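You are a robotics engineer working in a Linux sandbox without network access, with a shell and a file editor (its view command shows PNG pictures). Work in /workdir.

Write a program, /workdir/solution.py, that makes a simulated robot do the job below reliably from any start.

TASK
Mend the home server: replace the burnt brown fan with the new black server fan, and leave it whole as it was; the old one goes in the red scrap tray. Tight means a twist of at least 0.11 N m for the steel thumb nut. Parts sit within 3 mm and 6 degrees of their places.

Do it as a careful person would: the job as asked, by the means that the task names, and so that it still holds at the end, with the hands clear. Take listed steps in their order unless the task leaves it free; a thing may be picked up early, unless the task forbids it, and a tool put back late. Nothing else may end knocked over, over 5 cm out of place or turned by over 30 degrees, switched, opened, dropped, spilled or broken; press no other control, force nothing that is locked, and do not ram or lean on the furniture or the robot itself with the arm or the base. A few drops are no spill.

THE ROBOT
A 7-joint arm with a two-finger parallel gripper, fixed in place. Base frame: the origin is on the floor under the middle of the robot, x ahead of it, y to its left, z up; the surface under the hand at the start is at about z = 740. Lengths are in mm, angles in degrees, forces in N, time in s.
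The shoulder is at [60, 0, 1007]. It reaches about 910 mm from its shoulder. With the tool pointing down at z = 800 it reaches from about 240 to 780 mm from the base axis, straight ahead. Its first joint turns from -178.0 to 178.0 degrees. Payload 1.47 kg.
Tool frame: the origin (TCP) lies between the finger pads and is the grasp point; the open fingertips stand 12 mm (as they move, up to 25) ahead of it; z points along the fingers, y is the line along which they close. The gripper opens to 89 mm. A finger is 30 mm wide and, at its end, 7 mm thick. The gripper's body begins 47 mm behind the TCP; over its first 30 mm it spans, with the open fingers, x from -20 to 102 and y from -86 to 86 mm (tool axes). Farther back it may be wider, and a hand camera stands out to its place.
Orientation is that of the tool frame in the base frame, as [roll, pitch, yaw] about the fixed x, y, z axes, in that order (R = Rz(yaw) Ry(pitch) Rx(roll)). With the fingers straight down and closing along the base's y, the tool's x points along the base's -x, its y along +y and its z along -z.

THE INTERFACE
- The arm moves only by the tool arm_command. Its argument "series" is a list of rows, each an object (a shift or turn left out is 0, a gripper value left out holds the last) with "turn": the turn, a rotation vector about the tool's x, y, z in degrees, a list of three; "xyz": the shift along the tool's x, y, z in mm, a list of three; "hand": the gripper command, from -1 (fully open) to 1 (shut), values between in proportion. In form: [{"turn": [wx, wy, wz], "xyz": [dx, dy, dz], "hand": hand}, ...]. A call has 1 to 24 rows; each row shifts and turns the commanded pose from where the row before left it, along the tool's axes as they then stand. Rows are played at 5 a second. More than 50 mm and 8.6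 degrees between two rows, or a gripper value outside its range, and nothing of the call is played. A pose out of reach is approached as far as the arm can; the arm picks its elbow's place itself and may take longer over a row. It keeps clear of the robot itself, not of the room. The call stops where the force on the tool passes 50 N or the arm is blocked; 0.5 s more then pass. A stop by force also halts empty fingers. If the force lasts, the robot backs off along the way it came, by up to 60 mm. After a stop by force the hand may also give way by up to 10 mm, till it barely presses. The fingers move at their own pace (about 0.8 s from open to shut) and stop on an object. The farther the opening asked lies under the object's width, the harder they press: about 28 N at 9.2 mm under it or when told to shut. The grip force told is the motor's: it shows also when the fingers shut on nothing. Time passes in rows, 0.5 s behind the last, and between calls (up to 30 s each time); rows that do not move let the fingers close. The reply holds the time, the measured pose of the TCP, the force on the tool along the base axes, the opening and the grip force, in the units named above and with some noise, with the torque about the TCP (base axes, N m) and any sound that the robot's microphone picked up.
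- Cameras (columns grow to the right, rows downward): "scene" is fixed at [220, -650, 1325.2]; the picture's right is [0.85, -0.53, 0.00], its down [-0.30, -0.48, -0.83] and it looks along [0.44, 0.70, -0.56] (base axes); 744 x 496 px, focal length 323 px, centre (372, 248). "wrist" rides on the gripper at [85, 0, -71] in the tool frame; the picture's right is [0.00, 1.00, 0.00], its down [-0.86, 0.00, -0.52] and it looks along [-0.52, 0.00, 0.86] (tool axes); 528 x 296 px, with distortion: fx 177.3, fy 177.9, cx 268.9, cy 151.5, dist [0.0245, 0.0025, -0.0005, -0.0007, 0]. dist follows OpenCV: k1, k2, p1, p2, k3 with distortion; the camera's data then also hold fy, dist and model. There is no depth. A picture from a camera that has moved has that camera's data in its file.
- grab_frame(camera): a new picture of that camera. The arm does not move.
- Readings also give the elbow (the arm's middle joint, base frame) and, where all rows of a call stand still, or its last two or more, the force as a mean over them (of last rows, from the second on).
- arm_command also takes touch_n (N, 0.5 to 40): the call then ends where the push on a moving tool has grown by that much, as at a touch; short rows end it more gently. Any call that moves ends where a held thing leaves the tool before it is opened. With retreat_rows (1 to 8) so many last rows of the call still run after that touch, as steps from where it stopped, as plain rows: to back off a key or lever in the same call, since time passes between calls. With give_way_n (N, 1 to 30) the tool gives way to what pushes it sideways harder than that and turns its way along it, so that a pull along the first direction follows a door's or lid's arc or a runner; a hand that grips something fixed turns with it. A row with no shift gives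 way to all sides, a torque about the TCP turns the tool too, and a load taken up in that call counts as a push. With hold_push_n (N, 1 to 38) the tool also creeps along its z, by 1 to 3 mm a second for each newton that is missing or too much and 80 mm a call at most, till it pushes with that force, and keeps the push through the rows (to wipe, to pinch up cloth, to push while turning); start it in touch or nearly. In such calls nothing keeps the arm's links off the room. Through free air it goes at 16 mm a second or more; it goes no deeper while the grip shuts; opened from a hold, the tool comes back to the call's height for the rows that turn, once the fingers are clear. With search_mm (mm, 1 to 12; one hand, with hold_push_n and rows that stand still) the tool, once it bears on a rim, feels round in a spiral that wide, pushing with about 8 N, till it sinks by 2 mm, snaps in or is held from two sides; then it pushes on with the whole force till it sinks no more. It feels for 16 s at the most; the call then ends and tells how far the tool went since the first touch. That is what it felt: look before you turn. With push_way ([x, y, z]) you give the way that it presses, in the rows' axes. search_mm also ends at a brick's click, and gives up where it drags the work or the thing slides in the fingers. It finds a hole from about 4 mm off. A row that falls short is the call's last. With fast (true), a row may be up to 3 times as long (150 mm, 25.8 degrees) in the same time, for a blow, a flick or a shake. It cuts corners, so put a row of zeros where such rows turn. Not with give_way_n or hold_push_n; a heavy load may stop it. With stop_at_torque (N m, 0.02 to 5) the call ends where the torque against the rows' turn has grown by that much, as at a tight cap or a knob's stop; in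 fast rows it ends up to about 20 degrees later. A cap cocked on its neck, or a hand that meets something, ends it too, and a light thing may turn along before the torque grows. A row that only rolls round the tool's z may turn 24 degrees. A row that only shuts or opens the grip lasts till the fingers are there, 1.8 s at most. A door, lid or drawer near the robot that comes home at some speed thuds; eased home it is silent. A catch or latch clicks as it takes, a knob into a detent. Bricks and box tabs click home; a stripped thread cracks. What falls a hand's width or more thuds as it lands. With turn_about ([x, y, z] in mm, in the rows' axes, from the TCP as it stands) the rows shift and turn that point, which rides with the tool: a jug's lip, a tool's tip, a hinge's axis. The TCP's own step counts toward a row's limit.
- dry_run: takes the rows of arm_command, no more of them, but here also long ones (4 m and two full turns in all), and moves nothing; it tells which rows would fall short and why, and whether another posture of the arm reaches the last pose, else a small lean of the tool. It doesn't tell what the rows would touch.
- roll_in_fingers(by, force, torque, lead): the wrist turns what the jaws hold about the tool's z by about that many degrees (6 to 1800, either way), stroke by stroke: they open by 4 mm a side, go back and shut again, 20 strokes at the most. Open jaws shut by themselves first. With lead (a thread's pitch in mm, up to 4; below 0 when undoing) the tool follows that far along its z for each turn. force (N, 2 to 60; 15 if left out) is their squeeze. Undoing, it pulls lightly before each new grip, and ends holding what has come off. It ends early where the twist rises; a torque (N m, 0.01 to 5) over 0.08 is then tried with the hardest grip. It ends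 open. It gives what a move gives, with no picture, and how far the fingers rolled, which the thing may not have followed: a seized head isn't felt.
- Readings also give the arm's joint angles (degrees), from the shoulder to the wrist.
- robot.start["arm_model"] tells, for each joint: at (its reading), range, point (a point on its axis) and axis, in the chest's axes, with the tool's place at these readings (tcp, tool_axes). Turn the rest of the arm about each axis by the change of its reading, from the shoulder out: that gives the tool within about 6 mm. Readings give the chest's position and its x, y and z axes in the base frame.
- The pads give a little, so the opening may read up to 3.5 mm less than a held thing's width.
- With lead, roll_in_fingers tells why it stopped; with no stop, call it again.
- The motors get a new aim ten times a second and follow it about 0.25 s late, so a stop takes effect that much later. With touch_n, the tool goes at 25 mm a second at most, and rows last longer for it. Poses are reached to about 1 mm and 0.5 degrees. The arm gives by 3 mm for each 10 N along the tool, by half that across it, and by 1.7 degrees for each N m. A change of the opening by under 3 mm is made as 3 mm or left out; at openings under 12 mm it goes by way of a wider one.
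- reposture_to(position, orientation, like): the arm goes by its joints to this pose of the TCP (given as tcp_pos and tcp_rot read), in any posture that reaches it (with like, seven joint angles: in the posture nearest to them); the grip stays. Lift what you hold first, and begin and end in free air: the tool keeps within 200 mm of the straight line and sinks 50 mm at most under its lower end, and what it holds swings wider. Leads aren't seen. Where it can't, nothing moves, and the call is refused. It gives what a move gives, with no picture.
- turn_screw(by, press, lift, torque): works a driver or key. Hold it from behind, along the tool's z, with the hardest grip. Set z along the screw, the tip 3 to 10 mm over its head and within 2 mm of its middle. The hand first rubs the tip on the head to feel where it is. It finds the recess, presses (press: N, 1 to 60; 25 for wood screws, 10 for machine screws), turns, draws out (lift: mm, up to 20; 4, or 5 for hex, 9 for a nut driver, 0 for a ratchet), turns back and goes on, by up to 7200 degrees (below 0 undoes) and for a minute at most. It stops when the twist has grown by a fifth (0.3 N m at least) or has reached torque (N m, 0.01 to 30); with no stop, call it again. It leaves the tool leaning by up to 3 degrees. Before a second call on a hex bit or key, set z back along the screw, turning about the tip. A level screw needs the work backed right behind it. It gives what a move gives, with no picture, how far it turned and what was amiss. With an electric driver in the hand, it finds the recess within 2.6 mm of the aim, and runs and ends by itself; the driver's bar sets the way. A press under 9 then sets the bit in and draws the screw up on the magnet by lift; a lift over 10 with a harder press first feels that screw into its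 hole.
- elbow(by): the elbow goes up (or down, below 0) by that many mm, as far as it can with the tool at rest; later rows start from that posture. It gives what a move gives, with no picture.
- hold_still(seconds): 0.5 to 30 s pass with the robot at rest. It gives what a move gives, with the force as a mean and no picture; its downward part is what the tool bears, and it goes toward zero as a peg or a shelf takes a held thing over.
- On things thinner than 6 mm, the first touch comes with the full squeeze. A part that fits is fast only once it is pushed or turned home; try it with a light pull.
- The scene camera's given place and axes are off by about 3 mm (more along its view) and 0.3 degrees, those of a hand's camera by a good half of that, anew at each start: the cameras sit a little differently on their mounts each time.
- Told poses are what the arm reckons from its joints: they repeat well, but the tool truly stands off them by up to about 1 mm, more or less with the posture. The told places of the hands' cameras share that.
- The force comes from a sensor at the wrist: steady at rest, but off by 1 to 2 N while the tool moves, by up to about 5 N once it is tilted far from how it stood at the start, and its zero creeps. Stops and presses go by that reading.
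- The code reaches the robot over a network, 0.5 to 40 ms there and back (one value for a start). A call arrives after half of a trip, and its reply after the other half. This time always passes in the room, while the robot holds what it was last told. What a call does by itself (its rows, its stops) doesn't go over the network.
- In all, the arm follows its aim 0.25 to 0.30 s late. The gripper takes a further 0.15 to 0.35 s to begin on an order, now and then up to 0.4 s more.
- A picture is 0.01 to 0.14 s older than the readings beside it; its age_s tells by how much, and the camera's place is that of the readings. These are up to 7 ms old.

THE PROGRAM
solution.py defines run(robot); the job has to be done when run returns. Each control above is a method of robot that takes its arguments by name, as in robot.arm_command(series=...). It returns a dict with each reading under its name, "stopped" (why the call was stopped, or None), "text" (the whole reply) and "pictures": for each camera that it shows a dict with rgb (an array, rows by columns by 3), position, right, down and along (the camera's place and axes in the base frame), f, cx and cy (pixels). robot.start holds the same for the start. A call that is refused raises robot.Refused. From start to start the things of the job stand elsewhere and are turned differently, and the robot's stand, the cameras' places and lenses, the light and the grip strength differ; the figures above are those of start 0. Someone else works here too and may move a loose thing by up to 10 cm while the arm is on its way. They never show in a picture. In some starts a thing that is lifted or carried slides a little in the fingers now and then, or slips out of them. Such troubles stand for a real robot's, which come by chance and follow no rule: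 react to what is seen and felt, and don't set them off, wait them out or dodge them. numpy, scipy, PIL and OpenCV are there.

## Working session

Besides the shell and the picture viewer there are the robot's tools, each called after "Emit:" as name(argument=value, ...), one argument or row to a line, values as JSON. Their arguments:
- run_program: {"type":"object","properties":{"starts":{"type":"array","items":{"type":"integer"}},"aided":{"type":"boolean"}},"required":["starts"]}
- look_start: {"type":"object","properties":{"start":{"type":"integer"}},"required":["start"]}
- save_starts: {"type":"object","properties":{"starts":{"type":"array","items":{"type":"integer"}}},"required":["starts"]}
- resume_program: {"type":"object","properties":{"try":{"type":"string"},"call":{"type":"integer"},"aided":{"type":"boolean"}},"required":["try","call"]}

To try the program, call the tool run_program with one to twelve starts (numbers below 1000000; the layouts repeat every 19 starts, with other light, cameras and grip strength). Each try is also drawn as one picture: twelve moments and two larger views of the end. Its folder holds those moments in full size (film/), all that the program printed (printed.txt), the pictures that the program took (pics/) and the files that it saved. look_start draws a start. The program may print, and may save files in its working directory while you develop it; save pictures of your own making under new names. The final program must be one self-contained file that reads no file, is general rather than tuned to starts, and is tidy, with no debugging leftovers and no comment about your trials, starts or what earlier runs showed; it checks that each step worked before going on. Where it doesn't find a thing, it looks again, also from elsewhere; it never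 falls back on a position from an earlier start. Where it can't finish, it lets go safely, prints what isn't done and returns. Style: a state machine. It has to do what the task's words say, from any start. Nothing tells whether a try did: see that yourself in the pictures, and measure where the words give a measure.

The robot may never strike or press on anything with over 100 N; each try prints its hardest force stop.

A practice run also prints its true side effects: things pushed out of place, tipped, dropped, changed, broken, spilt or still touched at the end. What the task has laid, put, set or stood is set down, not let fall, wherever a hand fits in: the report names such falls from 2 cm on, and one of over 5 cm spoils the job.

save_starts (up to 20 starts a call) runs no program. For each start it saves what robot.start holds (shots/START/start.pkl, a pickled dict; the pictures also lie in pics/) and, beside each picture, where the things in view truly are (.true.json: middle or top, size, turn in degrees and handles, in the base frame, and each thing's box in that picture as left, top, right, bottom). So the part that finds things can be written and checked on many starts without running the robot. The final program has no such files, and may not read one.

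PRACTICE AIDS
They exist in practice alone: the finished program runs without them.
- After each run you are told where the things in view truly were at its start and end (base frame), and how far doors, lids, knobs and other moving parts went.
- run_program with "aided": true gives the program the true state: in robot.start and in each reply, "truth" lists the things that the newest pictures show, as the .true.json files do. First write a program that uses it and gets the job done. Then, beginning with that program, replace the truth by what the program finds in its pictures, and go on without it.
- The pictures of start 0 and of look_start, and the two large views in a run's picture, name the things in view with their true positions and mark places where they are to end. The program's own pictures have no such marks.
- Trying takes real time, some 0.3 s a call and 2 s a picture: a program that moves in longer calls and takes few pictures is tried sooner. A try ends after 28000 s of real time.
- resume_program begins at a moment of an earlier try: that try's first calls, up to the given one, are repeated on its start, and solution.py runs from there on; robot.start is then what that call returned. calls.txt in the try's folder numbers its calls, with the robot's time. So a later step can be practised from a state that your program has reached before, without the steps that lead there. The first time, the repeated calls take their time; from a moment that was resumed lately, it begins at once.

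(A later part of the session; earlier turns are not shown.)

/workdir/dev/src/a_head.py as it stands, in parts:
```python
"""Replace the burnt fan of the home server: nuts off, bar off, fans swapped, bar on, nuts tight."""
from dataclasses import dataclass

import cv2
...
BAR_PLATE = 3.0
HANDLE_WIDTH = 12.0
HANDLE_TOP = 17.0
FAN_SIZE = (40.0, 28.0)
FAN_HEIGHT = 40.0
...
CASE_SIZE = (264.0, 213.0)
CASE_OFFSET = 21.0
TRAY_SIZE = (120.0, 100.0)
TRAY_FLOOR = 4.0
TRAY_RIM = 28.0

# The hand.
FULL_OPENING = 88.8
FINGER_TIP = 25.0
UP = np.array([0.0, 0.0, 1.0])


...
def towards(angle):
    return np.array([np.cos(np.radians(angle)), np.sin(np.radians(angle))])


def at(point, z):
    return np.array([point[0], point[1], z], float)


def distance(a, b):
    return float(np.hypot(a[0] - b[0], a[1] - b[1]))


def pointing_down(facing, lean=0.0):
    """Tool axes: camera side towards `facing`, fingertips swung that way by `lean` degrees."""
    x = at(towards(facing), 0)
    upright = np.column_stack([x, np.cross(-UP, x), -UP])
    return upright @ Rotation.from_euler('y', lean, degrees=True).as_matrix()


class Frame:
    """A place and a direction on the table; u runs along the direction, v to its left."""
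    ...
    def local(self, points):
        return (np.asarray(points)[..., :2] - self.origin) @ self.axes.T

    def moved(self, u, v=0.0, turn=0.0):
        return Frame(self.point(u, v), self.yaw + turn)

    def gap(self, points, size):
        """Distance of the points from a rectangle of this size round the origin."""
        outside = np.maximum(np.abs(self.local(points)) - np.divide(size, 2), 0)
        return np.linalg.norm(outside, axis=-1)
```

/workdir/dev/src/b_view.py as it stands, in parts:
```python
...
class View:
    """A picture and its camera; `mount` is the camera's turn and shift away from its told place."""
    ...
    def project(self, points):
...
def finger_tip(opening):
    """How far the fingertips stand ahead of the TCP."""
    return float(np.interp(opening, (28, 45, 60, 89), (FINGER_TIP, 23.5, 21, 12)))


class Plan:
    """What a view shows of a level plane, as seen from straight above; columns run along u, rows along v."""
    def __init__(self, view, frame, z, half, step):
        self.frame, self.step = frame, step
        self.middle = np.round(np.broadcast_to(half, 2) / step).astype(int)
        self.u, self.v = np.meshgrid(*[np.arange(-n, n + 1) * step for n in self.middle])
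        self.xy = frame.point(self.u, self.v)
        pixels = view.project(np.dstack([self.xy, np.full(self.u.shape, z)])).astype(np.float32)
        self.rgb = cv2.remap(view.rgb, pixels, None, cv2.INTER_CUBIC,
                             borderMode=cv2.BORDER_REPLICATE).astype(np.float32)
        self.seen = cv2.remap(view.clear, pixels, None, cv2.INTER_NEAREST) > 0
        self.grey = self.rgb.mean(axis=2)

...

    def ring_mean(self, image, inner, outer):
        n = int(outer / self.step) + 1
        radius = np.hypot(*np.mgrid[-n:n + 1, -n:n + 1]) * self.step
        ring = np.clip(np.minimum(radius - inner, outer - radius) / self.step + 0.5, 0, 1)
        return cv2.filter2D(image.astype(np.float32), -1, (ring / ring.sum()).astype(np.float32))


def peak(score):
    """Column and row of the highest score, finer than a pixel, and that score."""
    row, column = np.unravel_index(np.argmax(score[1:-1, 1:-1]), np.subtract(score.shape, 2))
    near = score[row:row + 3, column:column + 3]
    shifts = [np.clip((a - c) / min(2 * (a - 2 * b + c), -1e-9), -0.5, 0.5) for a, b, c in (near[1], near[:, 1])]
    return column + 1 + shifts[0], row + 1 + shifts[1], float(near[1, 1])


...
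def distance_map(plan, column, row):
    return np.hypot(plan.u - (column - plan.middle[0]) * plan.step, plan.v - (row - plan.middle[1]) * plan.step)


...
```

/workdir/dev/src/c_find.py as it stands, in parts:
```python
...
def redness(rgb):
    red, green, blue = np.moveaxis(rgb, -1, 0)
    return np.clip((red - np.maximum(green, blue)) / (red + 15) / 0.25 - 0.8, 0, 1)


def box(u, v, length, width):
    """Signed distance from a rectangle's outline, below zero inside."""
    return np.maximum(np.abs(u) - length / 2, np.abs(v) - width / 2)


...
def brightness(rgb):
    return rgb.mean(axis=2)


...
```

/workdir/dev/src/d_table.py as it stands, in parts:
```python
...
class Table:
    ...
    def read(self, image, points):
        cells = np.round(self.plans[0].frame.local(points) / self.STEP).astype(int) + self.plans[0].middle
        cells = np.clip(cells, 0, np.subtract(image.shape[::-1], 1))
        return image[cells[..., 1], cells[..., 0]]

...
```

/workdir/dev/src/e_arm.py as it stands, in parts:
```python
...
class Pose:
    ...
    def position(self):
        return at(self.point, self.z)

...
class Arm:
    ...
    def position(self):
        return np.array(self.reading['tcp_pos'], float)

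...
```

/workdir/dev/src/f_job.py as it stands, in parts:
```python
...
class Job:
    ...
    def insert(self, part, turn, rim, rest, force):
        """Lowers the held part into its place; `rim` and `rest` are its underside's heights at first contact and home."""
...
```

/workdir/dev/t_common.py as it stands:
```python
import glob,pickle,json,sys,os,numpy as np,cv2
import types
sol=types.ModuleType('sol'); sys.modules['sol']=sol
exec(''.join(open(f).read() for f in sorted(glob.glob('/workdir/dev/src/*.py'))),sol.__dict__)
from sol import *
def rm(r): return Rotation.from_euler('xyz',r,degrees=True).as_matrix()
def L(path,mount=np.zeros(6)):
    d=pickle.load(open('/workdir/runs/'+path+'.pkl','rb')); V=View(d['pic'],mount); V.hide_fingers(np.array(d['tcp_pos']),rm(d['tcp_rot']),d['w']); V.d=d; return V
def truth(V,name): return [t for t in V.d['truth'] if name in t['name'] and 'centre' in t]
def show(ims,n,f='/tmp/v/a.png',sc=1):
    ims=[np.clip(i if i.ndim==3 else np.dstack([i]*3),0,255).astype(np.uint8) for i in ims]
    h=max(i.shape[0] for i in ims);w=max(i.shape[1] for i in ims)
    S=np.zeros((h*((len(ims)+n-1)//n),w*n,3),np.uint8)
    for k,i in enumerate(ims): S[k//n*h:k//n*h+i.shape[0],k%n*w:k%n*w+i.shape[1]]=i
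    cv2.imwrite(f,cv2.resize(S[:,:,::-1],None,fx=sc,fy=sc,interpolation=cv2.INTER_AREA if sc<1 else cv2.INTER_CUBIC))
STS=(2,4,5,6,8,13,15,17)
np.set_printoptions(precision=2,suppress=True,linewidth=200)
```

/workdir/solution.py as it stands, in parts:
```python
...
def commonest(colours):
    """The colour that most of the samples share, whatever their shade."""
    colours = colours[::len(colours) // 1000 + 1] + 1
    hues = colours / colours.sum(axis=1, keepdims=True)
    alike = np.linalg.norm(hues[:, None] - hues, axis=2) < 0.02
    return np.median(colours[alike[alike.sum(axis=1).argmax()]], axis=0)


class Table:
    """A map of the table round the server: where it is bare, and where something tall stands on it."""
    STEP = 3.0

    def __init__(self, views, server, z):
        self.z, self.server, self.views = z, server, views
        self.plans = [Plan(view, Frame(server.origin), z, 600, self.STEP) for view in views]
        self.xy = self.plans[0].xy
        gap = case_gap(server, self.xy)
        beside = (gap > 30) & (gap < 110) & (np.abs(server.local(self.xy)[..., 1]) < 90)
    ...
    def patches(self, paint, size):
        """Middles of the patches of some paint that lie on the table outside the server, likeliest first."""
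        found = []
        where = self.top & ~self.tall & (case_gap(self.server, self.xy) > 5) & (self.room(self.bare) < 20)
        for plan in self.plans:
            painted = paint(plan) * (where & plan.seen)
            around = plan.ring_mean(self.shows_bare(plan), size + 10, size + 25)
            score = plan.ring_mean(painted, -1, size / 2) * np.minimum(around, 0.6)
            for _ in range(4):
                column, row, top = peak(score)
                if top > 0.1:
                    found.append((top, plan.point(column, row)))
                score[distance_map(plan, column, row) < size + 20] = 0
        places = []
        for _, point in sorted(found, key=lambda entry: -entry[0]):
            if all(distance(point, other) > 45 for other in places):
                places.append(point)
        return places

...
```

View /tmp/v/a.png

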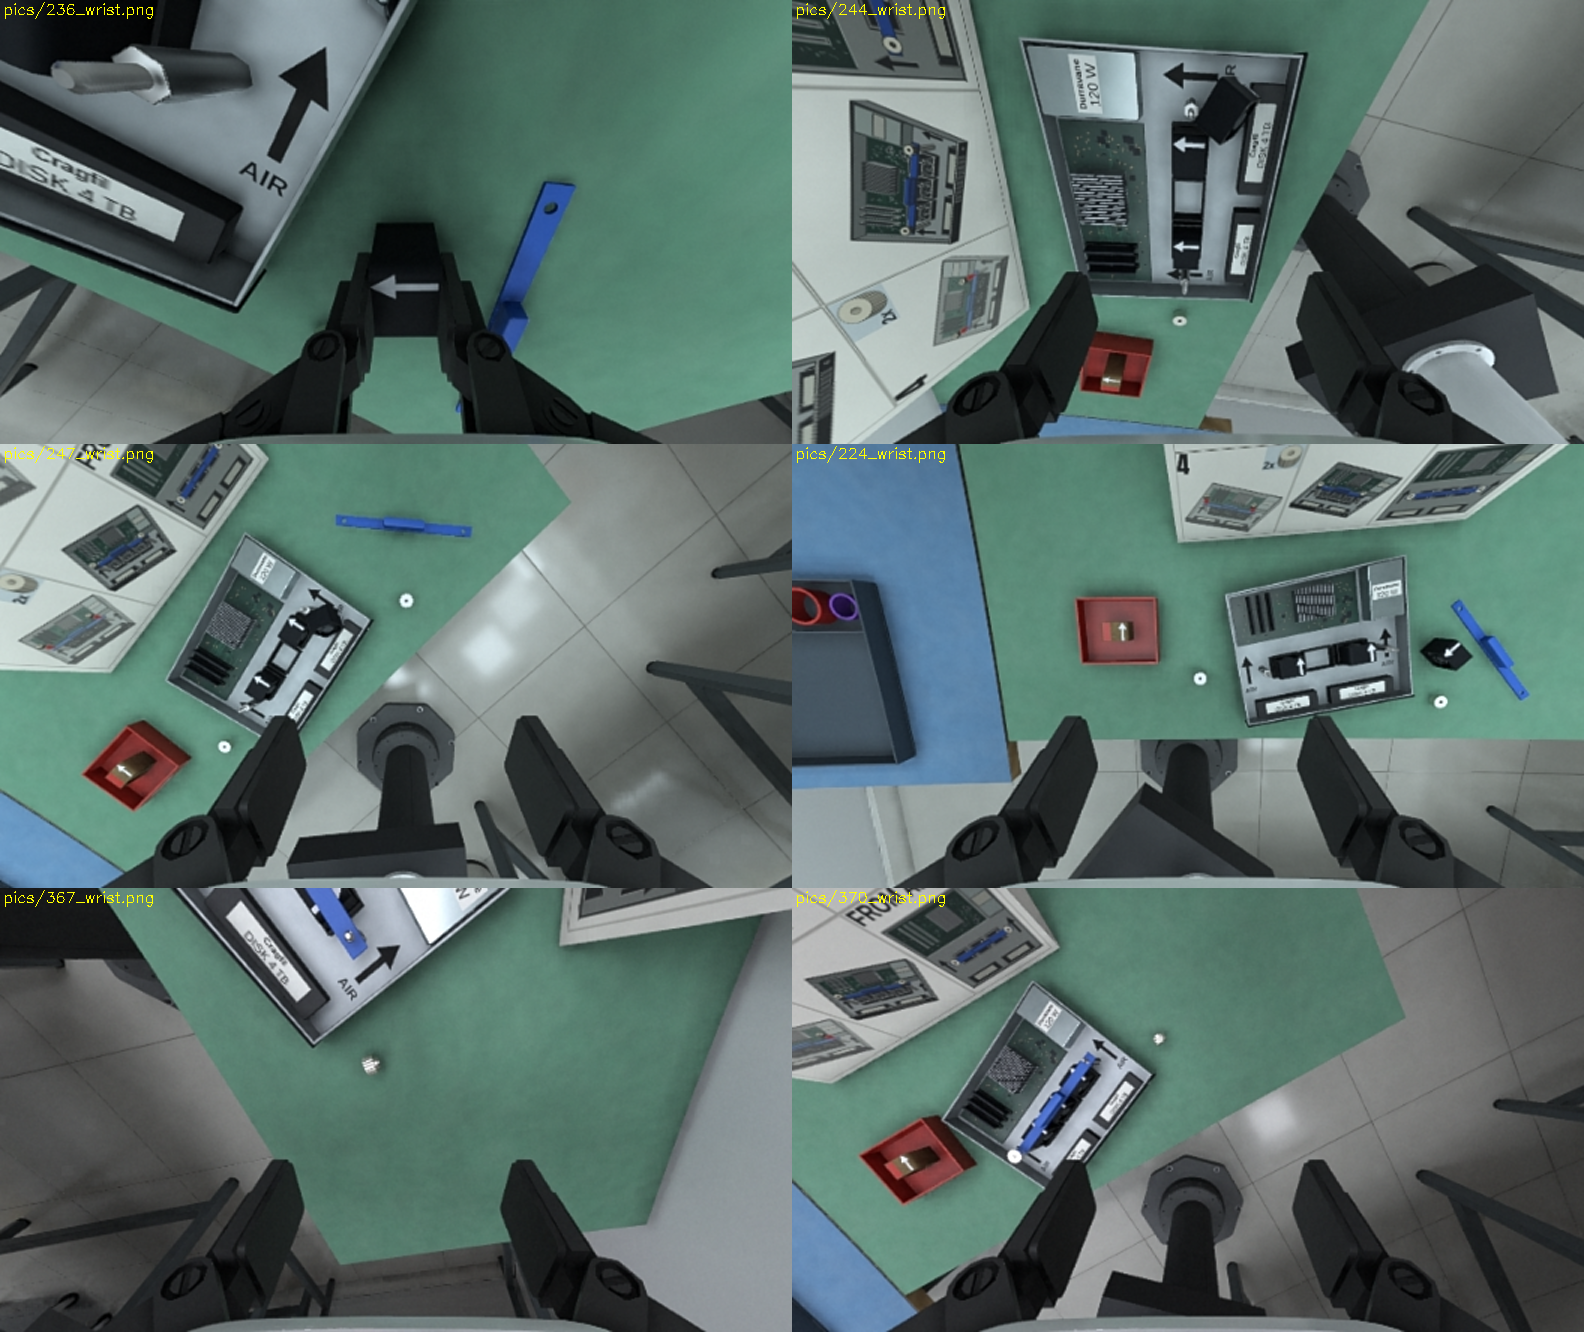

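```bash
cd /workdir; cat > dev/t_hm.py <<'E'
from t_common import *
import re
def load(run,n,mount=np.zeros(6)):
    j=json.load(open(f'/workdir/runs/{run}/pics/{n:03d}_wrist.json')); j['rgb']=cv2.imread(f'/workdir/runs/{run}/pics/{n:03d}_wrist.png')[:,:,::-1].copy(); return View(j,mount)
if __name__=='__main__':
    run='010_start32'
    log=open(f'/workdir/runs/{run}/log.txt').read()
    mount=np.array(eval(re.search(r"'mount': '(.*?)'",log)[1])); srv=Frame((559.9,138.6),-41.07); print(mount)
    ims=[]
    for n,z in ((244,743),(244,765),(249,743),(249,765)):
        V=load(run,n,mount); P=Plan(V,srv.moved(0,21),z,(150,125),0.4); im=P.rgb.copy()
        for u in range(-140,141,20):
            c=int((u/0.4)+P.middle[0]); im[:,c]=im[:,c]*0.6+np.array([100,100,0]); 
        for v in range(-100,141,20):
            r=int(((v-21)/0.4)+P.middle[1]); im[r]=im[r]*0.6+np.array([100,100,0])
        im=np.ascontiguousarray(im[::-1])
        for u in range(-140,141,40): cv2.putText(im,str(u),(int(u/0.4+P.middle[0]),12),0,0.45,(255,255,0))
        for v in range(-100,141,40): cv2.putText(im,str(v),(0,int(-(v-21)/0.4+P.middle[1])),0,0.45,(255,255,0))
        print(n,srv.local(V.position),V.position[2]-740)
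        ims.append(im)
    show(ims,2)
E
cd dev && python t_hm.py
```

```text
[-0.08 -0.04 -0.02 -0.08 -0.51  0.99]
244 [121.3   -1.32] 270.389
244 [121.3   -1.32] 270.389
249 [12.42 21.64] 440.329708
249 [12.42 21.64] 440.329708
```

View /tmp/v/a.png

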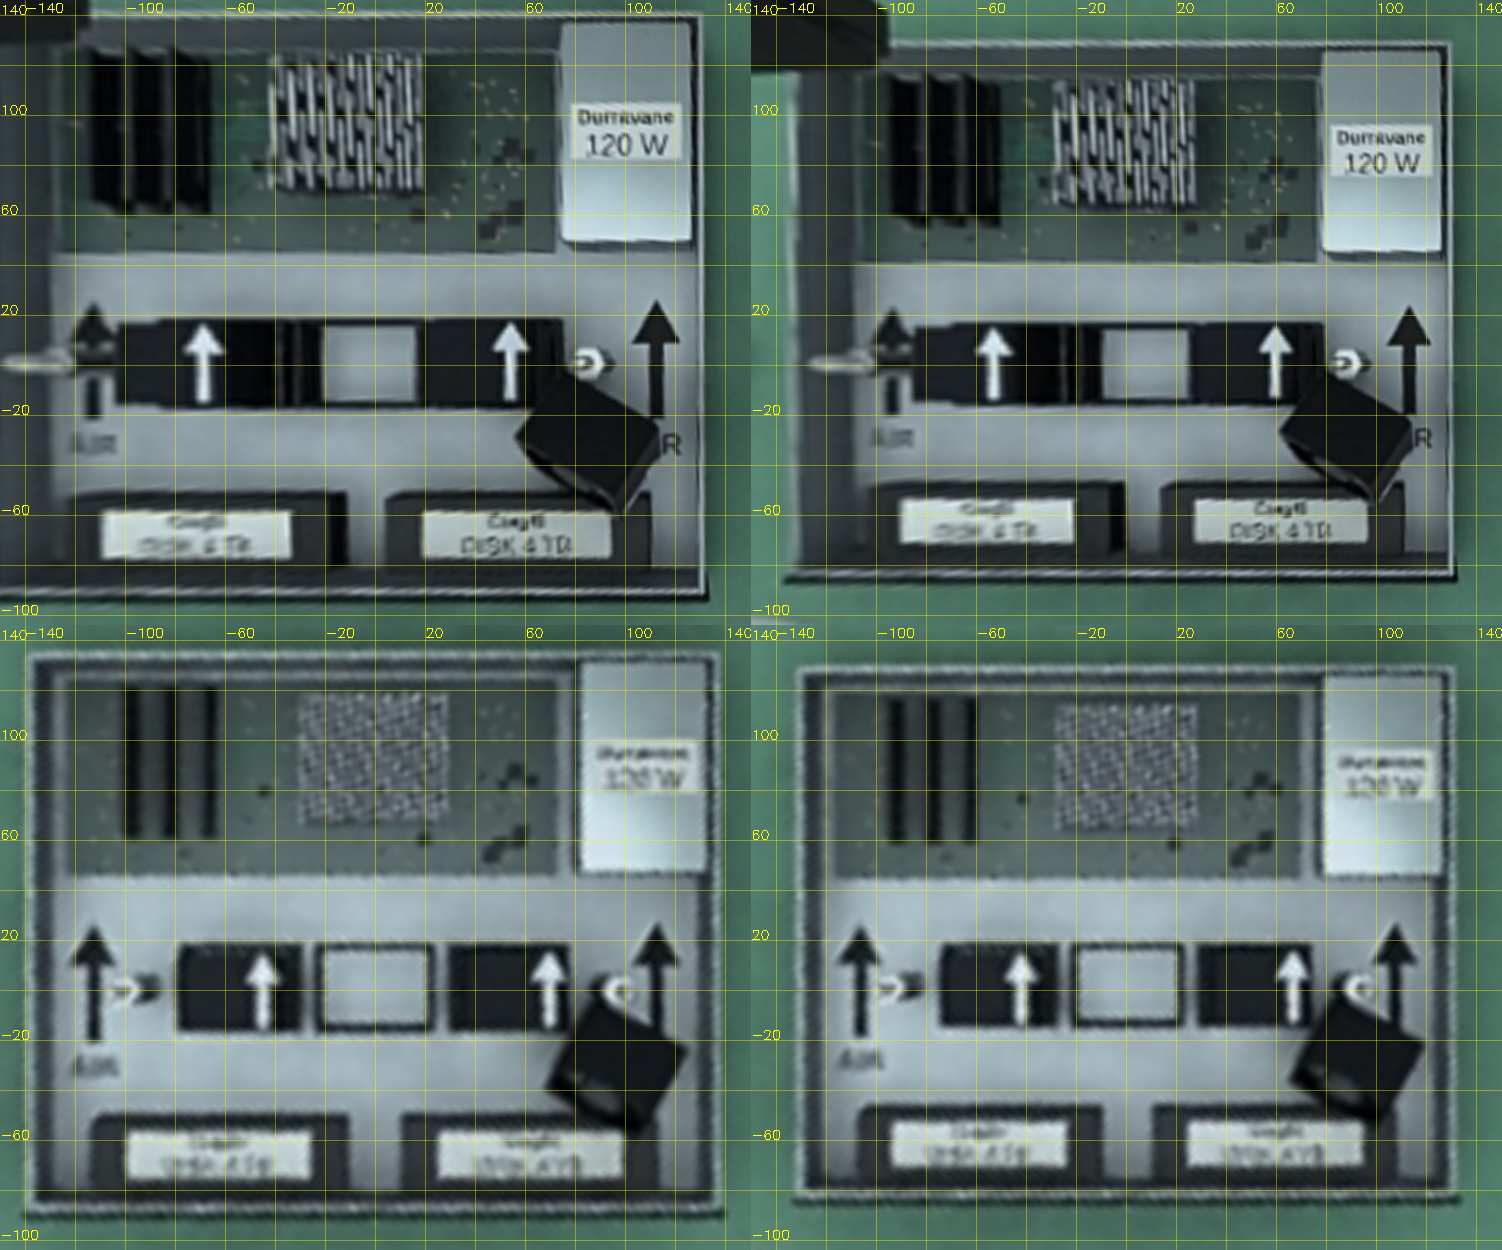

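```bash
cd /workdir; python dev/ana.py runs/010_* | sed 's/; [a-z_]* [a-z ]*: down at [0-9.]*//g; s/; arrow u[-0-9.]* v[-0-9.]*//g' | cut -c1-520; python - <<'E'
import re,glob,numpy as np
for d in sorted(glob.glob('/workdir/runs/0[01][08]_*')):
    L=open(d+'/log.txt').read().split('\n'); seen={}; st=''
    for l in L:
        if l.startswith('=='): st=l
        if ' PIC ' in l:
            for nm,c,y,t in re.findall(r'([a-z ]+) \[(.*?)\] y([-\d.]+) t([\d.]+)',l):
                nm=nm.strip(); c=np.array(eval(c))
                if nm in('open home server','red scrap tray') or (nm=='black server fan' and c[2]<=761):
                    if nm in seen and np.linalg.norm(seen[nm]-c)>6: print(d[-11:],l.split()[0],st[:30],nm,seen[nm],c)
                    seen[nm]=c
E
```

```text
runs/010_start19 nut@park [0, 0, -20]; nut@park [0, 1, -20]; bar@lift_bar [0, 0, -20]; bar@park [0, 0, -21]; fan@scrap_fan [-1, 0, -24]; fan@fetch [0, 1, -24]; fan@fit_fan [0, 0, -25]; bar@fetch [0, 0, -21]; bar@fit_bar [0, 0, -22]; nut@fetch [1, 0, -20]; nut@fit_nut [0, 0, -21]; nut@fetch [1, 0, -19]; nut@fit_nut [0, 0, -20]

runs/010_start21 nut@park [0, 0, -20]; nut@park [1, -1, -20]; bar@lift_bar [2, 0, -21]; bar@park [1, -1, -21]; fan@scrap_fan [1, 0, -25]; fan@fetch [1, 0, -24]; STOP 205 arstopped in row 5: the held thing left the tool; the commanded pose is now the measured one; fan@fetch [0, -1, -25]; fan@fit_fan [1, -1, -25] tilt1; bar@fetch [2, 0, -20]; bar@fit_bar [1, -1, -20]; nut@fetch [0, 1, -20] tilt1; nut@fit_nut [0, 0, -20] tilt1; nut@fetch [1, -1, -20]; nut@fit_nut [1, -1, -20]

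runs/010_start23 nut@park [0, 0, -21]; nut@park [0, 0, -21]; bar@park [0, 0, -23]; fan@pull_fan [1, -1, -25]; fan@scrap_fan [0, 0, -36] tilt3; fan@fetch [1, -1, -25]; fan@fit_fan [0, 0, -25]; bar@fetch [0, 0, -21]; bar@fit_bar [0, -1, -27]; nut@fetch [0, -1, -20]; nut@fit_nut [1, 0, -21]; nut@fetch [0, -1, -20]; STOP 319 arstopped in row 6: the held thing left the tool; the commanded pose is now the measured one; STOP 335 arstopped in row 2: the force on the tool passed its limit at 82 N (the readings are from afte

runs/010_start26 nut@park [-1, 0, -20]; nut@park [0, 0, -19]; bar@lift_bar [1, -1, -20]; bar@park [1, 0, -21]; bar@park [1, 0, -21]; fan@scrap_fan [0, 1, -24]; fan@fetch [0, 0, -24]; fan@fit_fan [0, 0, -24]; bar@fetch [-1, 1, -20]; bar@fit_bar [0, 0, -21]; nut@fetch [0, 0, -19]; nut@fit_nut [-1, 1, -19]; nut@fetch [1, -1, -19]; nut@fit_nut [1, -1, -20]

runs/010_start29 nut@park [0, 0, -20]; nut@park [0, 0, -21]; bar@lift_bar [0, 0, -21]; bar@park [0, 0, -22]; fan@pull_fan [0, 0, -25]; fan@scrap_fan [0, 0, -26]; fan@fetch [0, 0, -25]; fan@fit_fan [-1, 1, -38] tilt4; bar@fetch [-1, 0, -22]; bar@fit_bar [0, 1, -22]; nut@fetch [-1, 1, -21]; nut@fit_nut [-1, 0, -22]; nut@fetch [0, 0, -20]; nut@fit_nut [0, 1, -20]

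runs/010_start30 nut@park [1, -1, -20]; nut@park [0, -1, -22]; bar@lift_bar [0, -1, -22]; bar@park [0, -1, -23]; fan@pull_fan [0, -1, -26]; fan@scrap_fan [0, -1, -26]; fan@fetch [0, 0, -25]; fan@fit_fan [0, 0, -24]; bar@fetch [0, -1, -21]; bar@fit_bar [1, -1, -21]; nut@fetch [0, 0, -20] tilt1; nut@fit_nut [0, -1, -21] tilt1; nut@fetch [0, -1, -21]; nut@fit_nut [0, 0, -22]

runs/010_start32 nut@park [-1, 1, -20]; nut@park [0, -2, -23]; bar@lift_bar [0, 0, -21]; bar@park [0, 0, -21]; fan@scrap_fan [1, 0, -24]; fan@fetch [0, -1, -25]; STOP 203 arstopped in row 13: the held thing left the tool; the commanded pose is now the measured one; fan@fit_fan [17, -15, -10] tilt38; fan@fit_fan [18, -15, -10] tilt38

runs/010_start33 nut@park [0, 0, -20]; nut@park [0, 0, -21] tilt1; bar@park [0, 0, -21]; fan@pull_fan [0, 0, -25]; fan@scrap_fan [0, 1, -25]; fan@fetch [0, 0, -25]; fan@fit_fan [0, 1, -25]; bar@fetch [0, 0, -20]; bar@fit_bar [0, 0, -21]; nut@fetch [0, 0, -19]; nut@fit_nut [0, 1, -20] tilt1; nut@fetch [0, 0, -20]; nut@fit_nut [1, 0, -20]

runs/010_start34 nut@park [0, 0, -21]; nut@park [-1, 0, -20]; bar@lift_bar [-1, 0, -21]; bar@park [0, -2, -22]; fan@pull_fan [-2, 1, -25]; fan@scrap_fan [-2, 0, -25]; fan@fetch [-2, 1, -25]; STOP 213 arstopped in row 5: the held thing left the tool; the commanded pose is now the measured one; fan@fetch [-1, 1, -25]; fan@fit_fan [-1, 0, -25]; bar@fetch [-1, -1, -21]; bar@fit_bar [0, 0, -21]; nut@fetch [-1, -1, -20]; nut@fit_nut [-1, 0, -21]; nut@fetch [-2, 2, -19] tilt1; nut@fit_nut [-1, 1, -19] tilt1

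runs/010_start35 nut@park [1, -1, -21]; nut@park [0, -2, -20]; bar@lift_bar [0, -2, -22]; bar@park [0, -2, -22]; fan@scrap_fan [1, -1, -25]; fan@fetch [0, -1, -25]; fan@fit_fan [1, -1, -25] tilt1; bar@fetch [0, -2, -21]; bar@fit_bar [0, -2, -21]; nut@fetch [1, -1, -20]; nut@fit_nut [1, -1, -20]; nut@fetch [0, -1, -19]; nut@fit_nut [0, -2, -20]

runs/010_start36 nut@park [0, 0, -20]; nut@park [0, -1, -21]; bar@lift_bar [1, -1, -20]; bar@park [0, -1, -21] tilt1; fan@scrap_fan [1, 0, -30] tilt1; fan@fit_fan [0, 0, -25]; bar@fetch [0, 0, -21]; bar@fit_bar [0, 0, -28] tilt1; nut@fetch [1, 0, -19] tilt1; nut@fit_nut [1, 0, -20]; nut@fetch [0, 0, -20]; nut@fit_nut [0, 0, -20]

runs/010_start37 nut@park [0, 0, -19]; nut@park [0, 0, -21]; bar@lift_bar [0, 0, -20]; bar@park [0, -1, -20]; fan@scrap_fan [0, 0, -24]; fan@fetch [1, 0, -25]; fan@fit_fan [0, 0, -25]; bar@fetch [1, 0, -20]; bar@fit_bar [0, 0, -21]; nut@fetch [0, 0, -19]; nut@fit_nut [1, 0, -20] tilt1; nut@fetch [0, 0, -19]; nut@fit_nut [0, -1, -20]

/008_start5 211 == fetch new fan call 209 t 33 black server fan [692 397 760] [675 296 760]
/008_start8 224 == fetch new fan call 222 t 35 black server fan [821 119 760] [739  41 760]
010_start19 207 == fetch new fan call 205 t 33 black server fan [672 375 760] [664 297 760]
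010_start29 207 == fetch new fan call 205 t 33 black server fan [716 298 760] [656 277 760]
010_start30 216 == fetch new fan call 214 t 35 black server fan [696 314 760] [697 235 760]
010_start34 208 == fetch new fan call 206 t 34 black server fan [798 228 760] [733  95 760]
010_start34 217 == fetch new fan call 215 t 35 black server fan [733  96 760] [745 123 760]
```

```bash
cd /workdir/dev; cat > t_col.py <<'E'
from t_hm import *
ims=[]
for s in (19,21,23,26,29,30,32,33,34,35,36,37):
    run=f'010_start{s}'; log=open(f'/workdir/runs/{run}/log.txt').read()
    pics=sorted(int(os.path.basename(f)[:3]) for f in glob.glob(f'/workdir/runs/{run}/pics/*_wrist.png'))[1:]
    calls=[int(m) for m in re.findall(r'^(\d+) PIC',log,re.M)]
    assert len(pics)==len(calls),(len(pics),len(calls))
    n0=int(re.search(r'== fetch new fan call (\d+)',log)[1])
    old=np.array(eval(re.findall(r'burnt brown fan (\[.*?\])',log[:log.index('== fit_fan')])[-1]))
    new=np.array(eval([m for m in re.findall(r'black server fan (\[.*?\])',log) if eval(m)[2]<762][0]))
    ks=[i for i,c in enumerate(calls) if c>n0][:3]
    for p,k in ((old,ks[1]),(new,ks[1]),(new,ks[0])):
        V=load(run,pics[k]); c,r=V.project(p).round().astype(int); im=np.pad(V.rgb,((30,30),(30,30),(0,0)))[max(r,0):r+60,max(c,0):c+60]
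        ims.append(im if im.size else np.zeros((60,60,3)))
    V=load(run,pics[ks[1]]); f=lambda p:V.rgb[tuple(np.clip(V.project(p).round().astype(int)[::-1],0,(295,527)))]
    print(s,'old',f(old+(0,0,20)),f(old),'new',f(new+(0,0,20)),f(new),'table',f(new+(0,-70,-20)))
show(ims,9,sc=3)
E
python t_col.py
```

```text
19 old [167 137 106] [189 173 160] new [41 43 49] [42 44 50] table [132 179 158]
21 old [134  97  69] [119 103  84] new [31 34 36] [31 33 34] table [100 140 116]
23 old [117  99  74] [120 112 105] new [25 28 33] [27 29 35] table [ 86 124 111]
26 old [106  88  64] [152 148 143] new [27 29 31] [28 30 33] table [ 84 119  99]
29 old [112  88  62] [106  88  70] new [24 24 25] [23 23 23] table [ 86 117  94]
30 old [118  91  65] [98 75 54] new [26 24 22] [29 27 27] table [ 93 118  88]
32 old [114 103  78] [95 87 69] new [28 33 37] [42 49 54] table [ 97 146 128]
33 old [120  96  68] [103  81  57] new [30 31 33] [195 191 192] table [ 99 134 111]
34 old [117 107  84] [135 135 127] new [34 40 47] [31 37 43] table [105 160 143]
35 old [123 103  79] [112  97  77] new [28 30 31] [28 32 33] table [ 94 134 109]
36 old [142 116  80] [121 100  72] new [30 35 38] [34 37 39] table [115 161 130]
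37 old [131 108  78] [108  90  65] new [36 37 39] [34 37 38] table [108 149 123]
```

View /tmp/v/a.png

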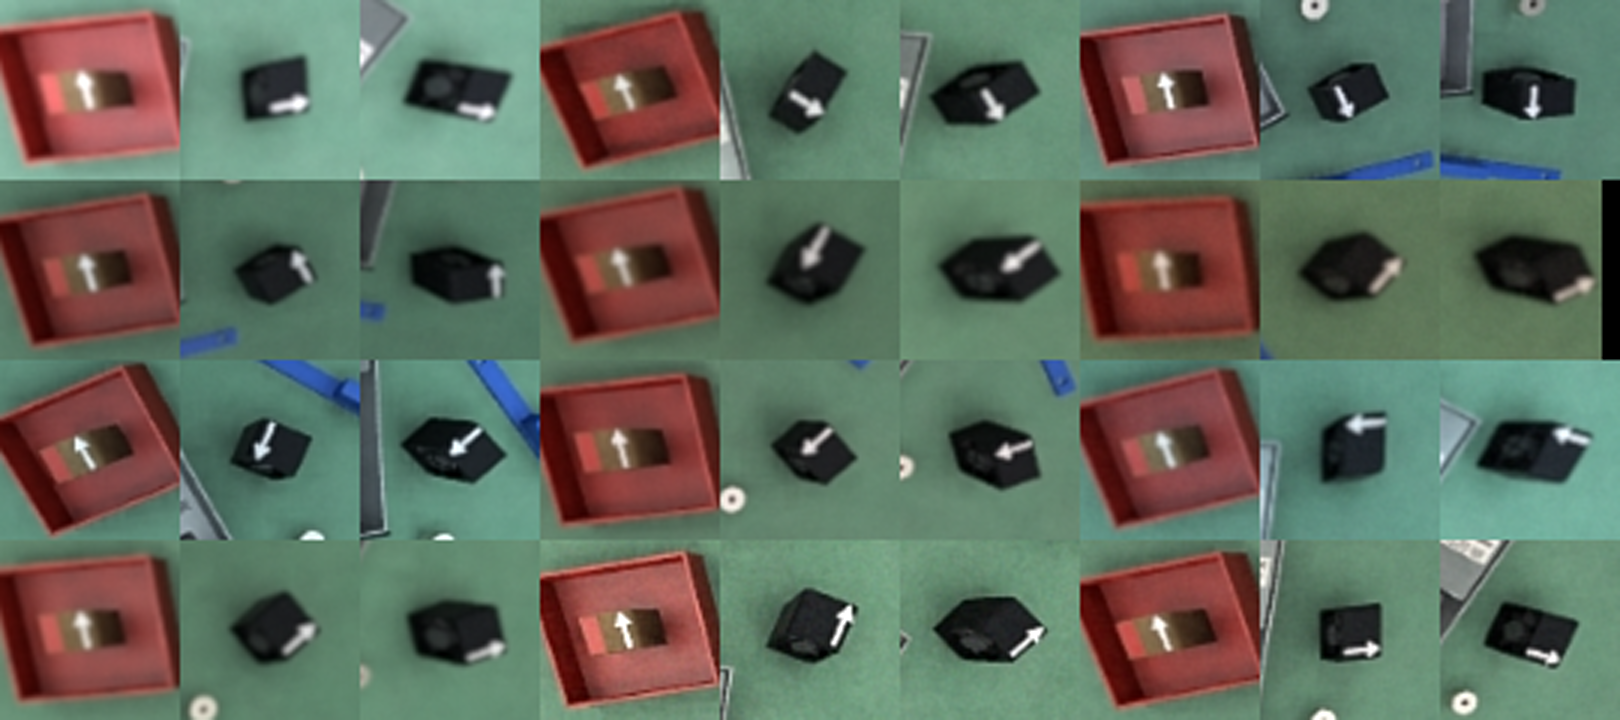

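```bash
cd /workdir/dev; cp -r src src_v1; python - <<'E'
import re
def sub(f,a,b,n=1):
    s=open(f).read(); assert s.count(a)>=1,(f,a); open(f,'w').write(s.replace(a,b) if n==0 else s.replace(a,b,n))
f='src/a_head.py'
sub(f,'from dataclasses import dataclass\n','from dataclasses import dataclass, replace\n')
sub(f,'''HANDLE_WIDTH = 12.0
HANDLE_TOP = 17.0
''','''HANDLE_SIZE = (60.0, 12.0)
HANDLE_TOP = 17.0
''')
sub(f,'''CASE_OFFSET = 21.0
''','''CASE_OFFSET = 21.0
CASE_BLOCKS = (  # u, v, length, width, height
    (0, 21, 264, 213, 5), (-131, 21, 3, 213, 31), (131, 21, 3, 213, 31), (0, -84, 264, 3, 31), (0, 127, 264, 3, 31),
    (-60, -64, 100, 33, 20), (60, -64, 100, 33, 20), (0, 0, 152, 34, 19), (-90, 0, 11, 11, 61), (90, 0, 11, 11, 61),
    (-77, 88, 37, 60, 26), (0, 89, 56, 49, 28), (102, 86, 49, 81, 26))
''')
sub(f,'''TRAY_RIM = 28.0
''','''TRAY_RIM = 28.0
TALL = 260.0
''')
sub(f,'''FINGER_TIP = 25.0
''','''FINGER_TIP = 25.0
FINGER_WIDTH = 30.0
''')
sub(f,'''def pointing_down(facing, lean=0.0):
    """Tool axes: camera side towards `facing`, fingertips swung that way by `lean` degrees."""
    x = at(towards(facing), 0)
    upright = np.column_stack([x, np.cross(-UP, x), -UP])
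    return upright @ Rotation.from_euler('y', lean, degrees=True).as_matrix()
''','''def pointing_down(facing, lean=0.0, tilt=0.0):
    """Tool axes: camera side towards `facing`, fingertips swung that way by `lean` and sideways by `tilt` degrees."""
    return Rotation.from_euler('ZYX', (facing, -lean, 180 + tilt), degrees=True).as_matrix()
''')
sub(f,'''    def gap(self, points, size):''','''    def corners(self, size):
        return self.point(np.array((-1, 1, 1, -1)) * size[0] / 2, np.array((-1, -1, 1, 1)) * size[1] / 2)

    def gap(self, points, size):''')
f='src/b_view.py'
sub(f,'''        self.frame, self.step = frame, step
''','''        self.frame, self.z, self.step, self.camera = frame, z, step, view.position
''')
sub(f,'''    def ring_mean(self''','''    def cells(self, points):
        """Column and row at which points of any height show."""
        stretch = (self.camera[2] - self.z) / (self.camera[2] - points[..., 2:])
        return self.frame.local(self.camera + (points - self.camera) * stretch) / self.step + self.middle

    def read(self, image, points):
        """The image's values where a table of points shows."""
        return cv2.remap(image.astype(np.float32), self.cells(points).astype(np.float32), None, cv2.INTER_LINEAR)

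    def ring_mean(self''')
f='src/c_find.py'
sub(f,'''def box(u, v''','''def brownness(rgb):
    red, green, blue = np.moveaxis(rgb, -1, 0)
    return np.clip((red - blue) / (red + blue + 15) / 0.05 - 1.5, 0, 1) * (red > green) * (redness(rgb) < 0.5)


def greyness(rgb):
    return np.clip(4 - np.ptp(rgb, axis=-1) / (rgb.mean(axis=-1) + 10) / 0.085, 0, 1)


def box(u, v''')
E
cat > src/d_table.py <<'E'
# ---------------------------------------------------------------- the table

def case_gap(server, points):
    return server.moved(0, CASE_OFFSET).gap(points, CASE_SIZE)


def commonest(colours):
    """The colour that most of the samples share, whatever their shade."""
    colours = colours[::len(colours) // 1000 + 1] + 1
    hues = colours / colours.sum(axis=1, keepdims=True)
    alike = np.linalg.norm(hues[:, None] - hues, axis=2) < 0.02
    return np.median(colours[alike[alike.sum(axis=1).argmax()]], axis=0)


def opened(mask, size):
    return cv2.morphologyEx(mask.astype(np.uint8), cv2.MORPH_OPEN,
                            cv2.getStructuringElement(cv2.MORPH_ELLIPSE, (size, size)))


class Table:
    """A map of the table round the server: where it is bare, and where something tall stands on it."""
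    STEP = 3.0

    def __init__(self, views, server, z):
        self.z, self.server, self.views = z, server, views
        self.plans = [Plan(view, Frame(server.origin), z, 600, self.STEP) for view in views]
        self.xy = self.plans[0].xy
        gap = case_gap(server, self.xy)
        beside = (gap > 30) & (gap < 110) & (np.abs(server.local(self.xy)[..., 1]) < 90)
        self.colour = commonest(np.concatenate([plan.rgb[beside & plan.seen & (redness(plan.rgb) < 0.2)]
                                                for plan in self.plans]))
        bare = np.any([self.shows_bare(plan) for plan in self.plans], axis=0) & (gap > 3)
        _, labels, stats, _ = cv2.connectedComponentsWithStats(opened(bare, 3))
        self.bare = (labels > 0) & (stats[labels, cv2.CC_STAT_AREA] * self.STEP ** 2 > 8000)
        top = np.zeros(self.bare.shape, np.uint8)
        cv2.fillConvexPoly(top, cv2.convexHull(cv2.findNonZero(self.bare.astype(np.uint8))), 1)
        self.top = top > 0
        red = np.any([redness(plan.rgb) > 0.5 for plan in self.plans], axis=0)
        self.tall = opened(self.top & ~self.bare & ~red & (gap > 25), 25) > 0

    def shows_bare(self, plan):
        smooth = cv2.GaussianBlur(plan.rgb, (0, 0), 1.0) + 1
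        light = smooth.sum(axis=2)
        hue = self.colour / self.colour.sum()
        tolerance = np.clip(0.45 * np.linalg.norm(hue - 1 / 3), 0.02, 0.045)
        same = np.linalg.norm(smooth / light[..., None] - hue, axis=2) < tolerance
        return plan.seen & same & (light > 0.4 * self.colour.sum())

    def darkness(self, rgb):
        return np.clip((0.55 - brightness(rgb) / self.colour.mean()) / 0.15, 0, 1)

    def room(self, free):
        return cv2.distanceTransform(free.astype(np.uint8), cv2.DIST_L2, 5) * self.STEP

    def read(self, image, points):
        return look_up(image, self.plans[0].frame.local(points) / self.STEP + self.plans[0].middle)

    def patches(self, paint, size):
        """Middles of the patches of some paint that lie on the table outside the server, likeliest first."""
        found = []
        where = self.top & ~self.tall & (case_gap(self.server, self.xy) > 5)
        for plan in self.plans:
            bare = self.shows_bare(plan)
            around = plan.ring_mean(bare | (redness(plan.rgb) > 0.5), size + 10, size + 25)
            score = plan.ring_mean(paint(plan.rgb) * (where & plan.seen & ~bare), -1, size / 2) * np.minimum(around, 0.6)
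            for _ in range(4):
                column, row, top = peak(score)
                if top > 0.1:
                    found.append((top, plan.point(column, row)))
                score[distance_map(plan, column, row) < size + 20] = 0
        places = []
        for _, point in sorted(found, key=lambda entry: -entry[0]):
            if all(distance(point, other) > 45 for other in places):
                places.append(point)
        return places


def look_up(image, cells):
    cells = np.clip(np.round(cells).astype(int), 0, np.subtract(image.shape[::-1], 1))
    return image[cells[..., 1], cells[..., 0]]


def hand_outline(opening):
    """Points on the outside of the fingers, the gripper, its camera and the wrist, in the tool's axes."""
    pad, tip = opening / 2, finger_tip(opening)
    half = [(x, y, tip - back) for x in np.linspace(-0.5, 0.5, 7) * FINGER_WIDTH for back in (0, 5, 10, 15, 21, 28, 38)
            for y in (pad, pad + np.interp(back, (0, 22, 38), (7, 10, 24)))]
    half += [(x, y, -47) for x in (-20, 20, 60, 102) for y in (0, 25, 50 if x > 20 else pad + 46)]
    half += [(*(radius * towards(angle)), z) for radius, z in ((50, -100), (50, -170), (125, -250))
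             for angle in range(0, 181, 30)]
    return np.concatenate([half, np.multiply(half, (1, -1, 1))])


class Relief:
    """The heights of all that is known to stand on the table; blocks are (frame, size, height)."""
    FINE = 2

    def __init__(self, table, blocks):
        self.z, self.step = table.z, table.STEP / self.FINE
        self.corner = table.xy[0, 0]
        self.heights = TALL * np.kron(table.tall, np.ones((self.FINE, self.FINE))).astype(np.float32)
        for frame, size, height in sorted(blocks, key=lambda block: block[2]):
            cells = (frame.corners(np.add(size, 1)) - self.corner) / self.step
            cv2.fillConvexPoly(self.heights, np.round(cells).astype(np.int32), float(height))

    def height(self, points):
        return look_up(self.heights, (points[..., :2] - self.corner) / self.step)

    def clearance(self, points):
        """How high the lowest of some points stays over what is under it."""
        return np.min(points[..., 2] - self.z - self.height(points), axis=-1)

    def veil(self, plan):
        """The height at which each line of sight of a plan meets something."""
        veil = np.zeros(plan.grey.shape, np.float32)
        for height in np.arange(3, 63, 3):
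            shrink = (plan.camera[2] - self.z - height) / (plan.camera[2] - plan.z)
            veil[self.height(plan.camera[:2] + (plan.xy - plan.camera[:2]) * shrink) >= height] = height
        return veil


E
cat > src/d_tumble.py <<'E'
# ---------------------------------------------------------------- parts that have fallen

@dataclass
class Skin:
    """Points all over a part, counted from its middle, each with its outward normal and the area it stands for."""
    points: np.ndarray
    normals: np.ndarray
    areas: np.ndarray

    @classmethod
    def of_blocks(cls, *blocks):
        rows = []
        for size, level in blocks:
            for axis, normal in enumerate(np.eye(3)):
                counts = [1 if other == axis else int(np.ceil(size[other] / 5)) for other in range(3)]
                grid = np.stack(np.meshgrid(*[(np.arange(n) + 0.5) / n - 0.5 for n in counts]), -1).reshape(-1, 3)
                area = np.prod(size) / size[axis] / len(grid)
                rows += [((point + side * normal / 2) * size + level * UP, side * normal, area)
                         for point in grid for side in (-1, 1)]
        return cls(*map(np.array, zip(*rows)))

    @classmethod
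    def of_cylinder(cls, radius, height):
        spokes = [at(towards(angle), 0) for angle in range(0, 360, 15)]
        rows = [(radius * spoke + share * height * UP, spoke, 2 * np.pi * radius * height / 4 / len(spokes))
                for spoke in spokes for share in (-0.375, -0.125, 0.125, 0.375)]
        rows += [(share * radius * spoke + side * height / 2 * UP, side * UP, share * np.pi * radius ** 2 / len(spokes))
                 for spoke in spokes for share in (0.25, 0.75) for side in (-1, 1)]
        return cls(*map(np.array, zip(*rows)))


@dataclass
class Body:
    """A part's middle and its own axes, however it lies."""
    centre: np.ndarray
    axes: np.ndarray

    def points(self, skin):
        return self.centre + skin.points @ self.axes.T


def changed(plan, earlier):
    """Where a plan differs from an earlier one of the same place by more than light and a small shift explain."""
    now, before = (cv2.GaussianBlur(each.rgb, (0, 0), 0.7) for each in (plan, earlier))
    both = plan.seen & earlier.seen
    before *= np.median((plan.grey[both] + 1) / (earlier.grey[both] + 1))
    near = np.ones((3, 3), np.uint8)
    excess = np.maximum(now - cv2.dilate(before, near), cv2.erode(before, near) - now).max(axis=2)
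    return np.clip(excess / (0.1 * brightness(before) + 5) - 1, 0, 1) * both


class Sight:
    """What one plan says for (1) and against (-1) a part showing at each of its places."""

    def __init__(self, plan, painted, foreign, veil):
        self.plan, self.veil = plan, veil
        self.evidence = (foreign * painted - (1 - foreign) * (1 - 0.85 * painted)) * plan.seen

    def read(self, points, blur=0.0):
        evidence = cv2.GaussianBlur(self.evidence, (0, 0), blur / self.plan.step) if blur else self.evidence
        return self.plan.read(evidence, points) * (points[..., 2] > self.plan.read(self.veil, points) - 5)


def agreement(sights, skin, centres, turns, scale=1.0):
    """For many poses of a part: the evidence within its outlines in all sights, and the area of those outlines."""
    points = centres[:, None] + scale * skin.points @ turns.transpose(0, 2, 1)
    evidence = area = 0
    for sight in sights:
        rays = sight.plan.camera - centres
        rays = np.einsum('pj,pjk->pk', rays / np.linalg.norm(rays, axis=1, keepdims=True), turns)
        shown = np.maximum(rays @ skin.normals.T, 0) * skin.areas * scale ** 2
        evidence, area = evidence + (sight.read(points) * shown).sum(axis=1), area + shown.sum(axis=1)
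    return evidence, area


def fit_body(sights, skin, start):
    """The pose near a point in which a part's outlines best cover the evidence, by climbing from many guesses."""
    random = np.random.default_rng(0)
    extent = skin.points.max(axis=0)
    lever = np.sqrt(extent @ extent - extent ** 2)
    turns = Rotation.random(1500, random).as_matrix()
    centres = start + random.normal(0, 2, (1500, 3))
    best = np.argsort(-agreement(sights, skin, centres, turns)[0])[:20]
    centres, turns = centres[best], turns[best]
    for stride in np.geomspace(6, 0.4, 30):
        steps = random.normal(0, stride, (20, 16, 6)) * (random.random((20, 16, 6)) < 0.5)
        steps[:, 0] = 0
        steps = steps.reshape(-1, 6)
        centres, turns = np.repeat(centres, 16, axis=0), np.repeat(turns, 16, axis=0)
        centres += np.einsum('pjk,pk->pj', turns, steps[:, :3] * np.maximum(extent / 25, 0.6))
        turns = turns @ Rotation.from_rotvec(steps[:, 3:] / lever).as_matrix()
        scores = agreement(sights, skin, centres, turns)[0].reshape(20, 16)
        best = np.arange(20) * 16 + scores.argmax(axis=1)
        centres, turns = centres[best], turns[best]
    best = scores.max(axis=1).argmax()
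    return Body(centres[best], turns[best])


def find_body(sights, skin, xy, levels):
    """A part in any pose over the given places and levels, alone in its patch of evidence; or None."""
    extent = skin.points.max(axis=0)
    grid = np.stack([np.column_stack([xy, np.full(len(xy), level)]) for level in levels])
    score = np.mean([sight.read(grid, extent.min() / 2) for sight in sights], axis=0).ravel()
    grid = grid.reshape(-1, 3)
    for _ in range(3):
        if score.max() < 0.15:
            break
        near = np.linalg.norm(grid - grid[score.argmax()], axis=1) < 2 * extent.max() + 5
        body = fit_body(sights, skin, np.average(grid[near], 0, np.maximum(score[near] - score.max() / 2, 0)))
        (evidence, area), (enlarged, _) = (agreement(sights, skin, body.centre[None], body.axes[None], scale)
                                           for scale in (1, 1.6))
        if evidence > 0.25 * area and enlarged < 1.25 * evidence:
            return body
        score[near] = 0
    return None


def arrow_up(sights, body):
    """The fan's body with its third axis through the face that bears the arrow, or else through the least seen one."""
    along = np.linspace(-9, 9, 7)[:, None] * body.axes[:, 1]
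    faces = []
    for turn in (0, 90, 180, 270):
        axes = body.axes @ Rotation.from_euler('y', turn, degrees=True).as_matrix()
        middle = body.centre + FAN_HEIGHT / 2 * axes[:, 2]
        stripes = middle + np.arange(-14, 15, 2)[:, None, None] * axes[:, 0] + along
        shown = [(sight.plan.camera - middle) @ axes[:, 2] / np.linalg.norm(sight.plan.camera - middle)
                 for sight in sights]
        contrasts = []
        for sight, share in zip(sights, shown):
            if share > 0.25 and sight.plan.read(sight.plan.seen, stripes).min() > 0.9:
                shades = sight.plan.read(sight.plan.grey, stripes).mean(axis=1) + 10
                contrasts.append(shades.max() / np.median(shades))
        faces.append((np.mean(contrasts) if contrasts else 1.8 - 0.2 * max(shown), axes))
    return Body(body.centre, max(faces, key=lambda face: face[0])[1])


E
ls src; python - <<'E'
import sys; sys.path.insert(0,'/workdir/dev')
import numpy as np
from scipy.spatial.transform import Rotation
UP=np.array([0,0,1.])
def old(f,l):
    x=np.array([np.cos(np.radians(f)),np.sin(np.radians(f)),0]); return np.column_stack([x,np.cross(-UP,x),-UP])@Rotation.from_euler('y',l,degrees=True).as_matrix()
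print(abs(old(33,20)@Rotation.from_euler('x',10,degrees=True).as_matrix()-Rotation.from_euler('ZYX',(33,-20,190),degrees=True).as_matrix()).max())
import scipy; print(scipy.__version__, np.__version__)
E
```

```text
a_head.py
b_view.py
c_find.py
d_table.py
d_tumble.py
e_arm.py
f_job.py
2.220446049250313e-16
1.16.1 2.3.5
```

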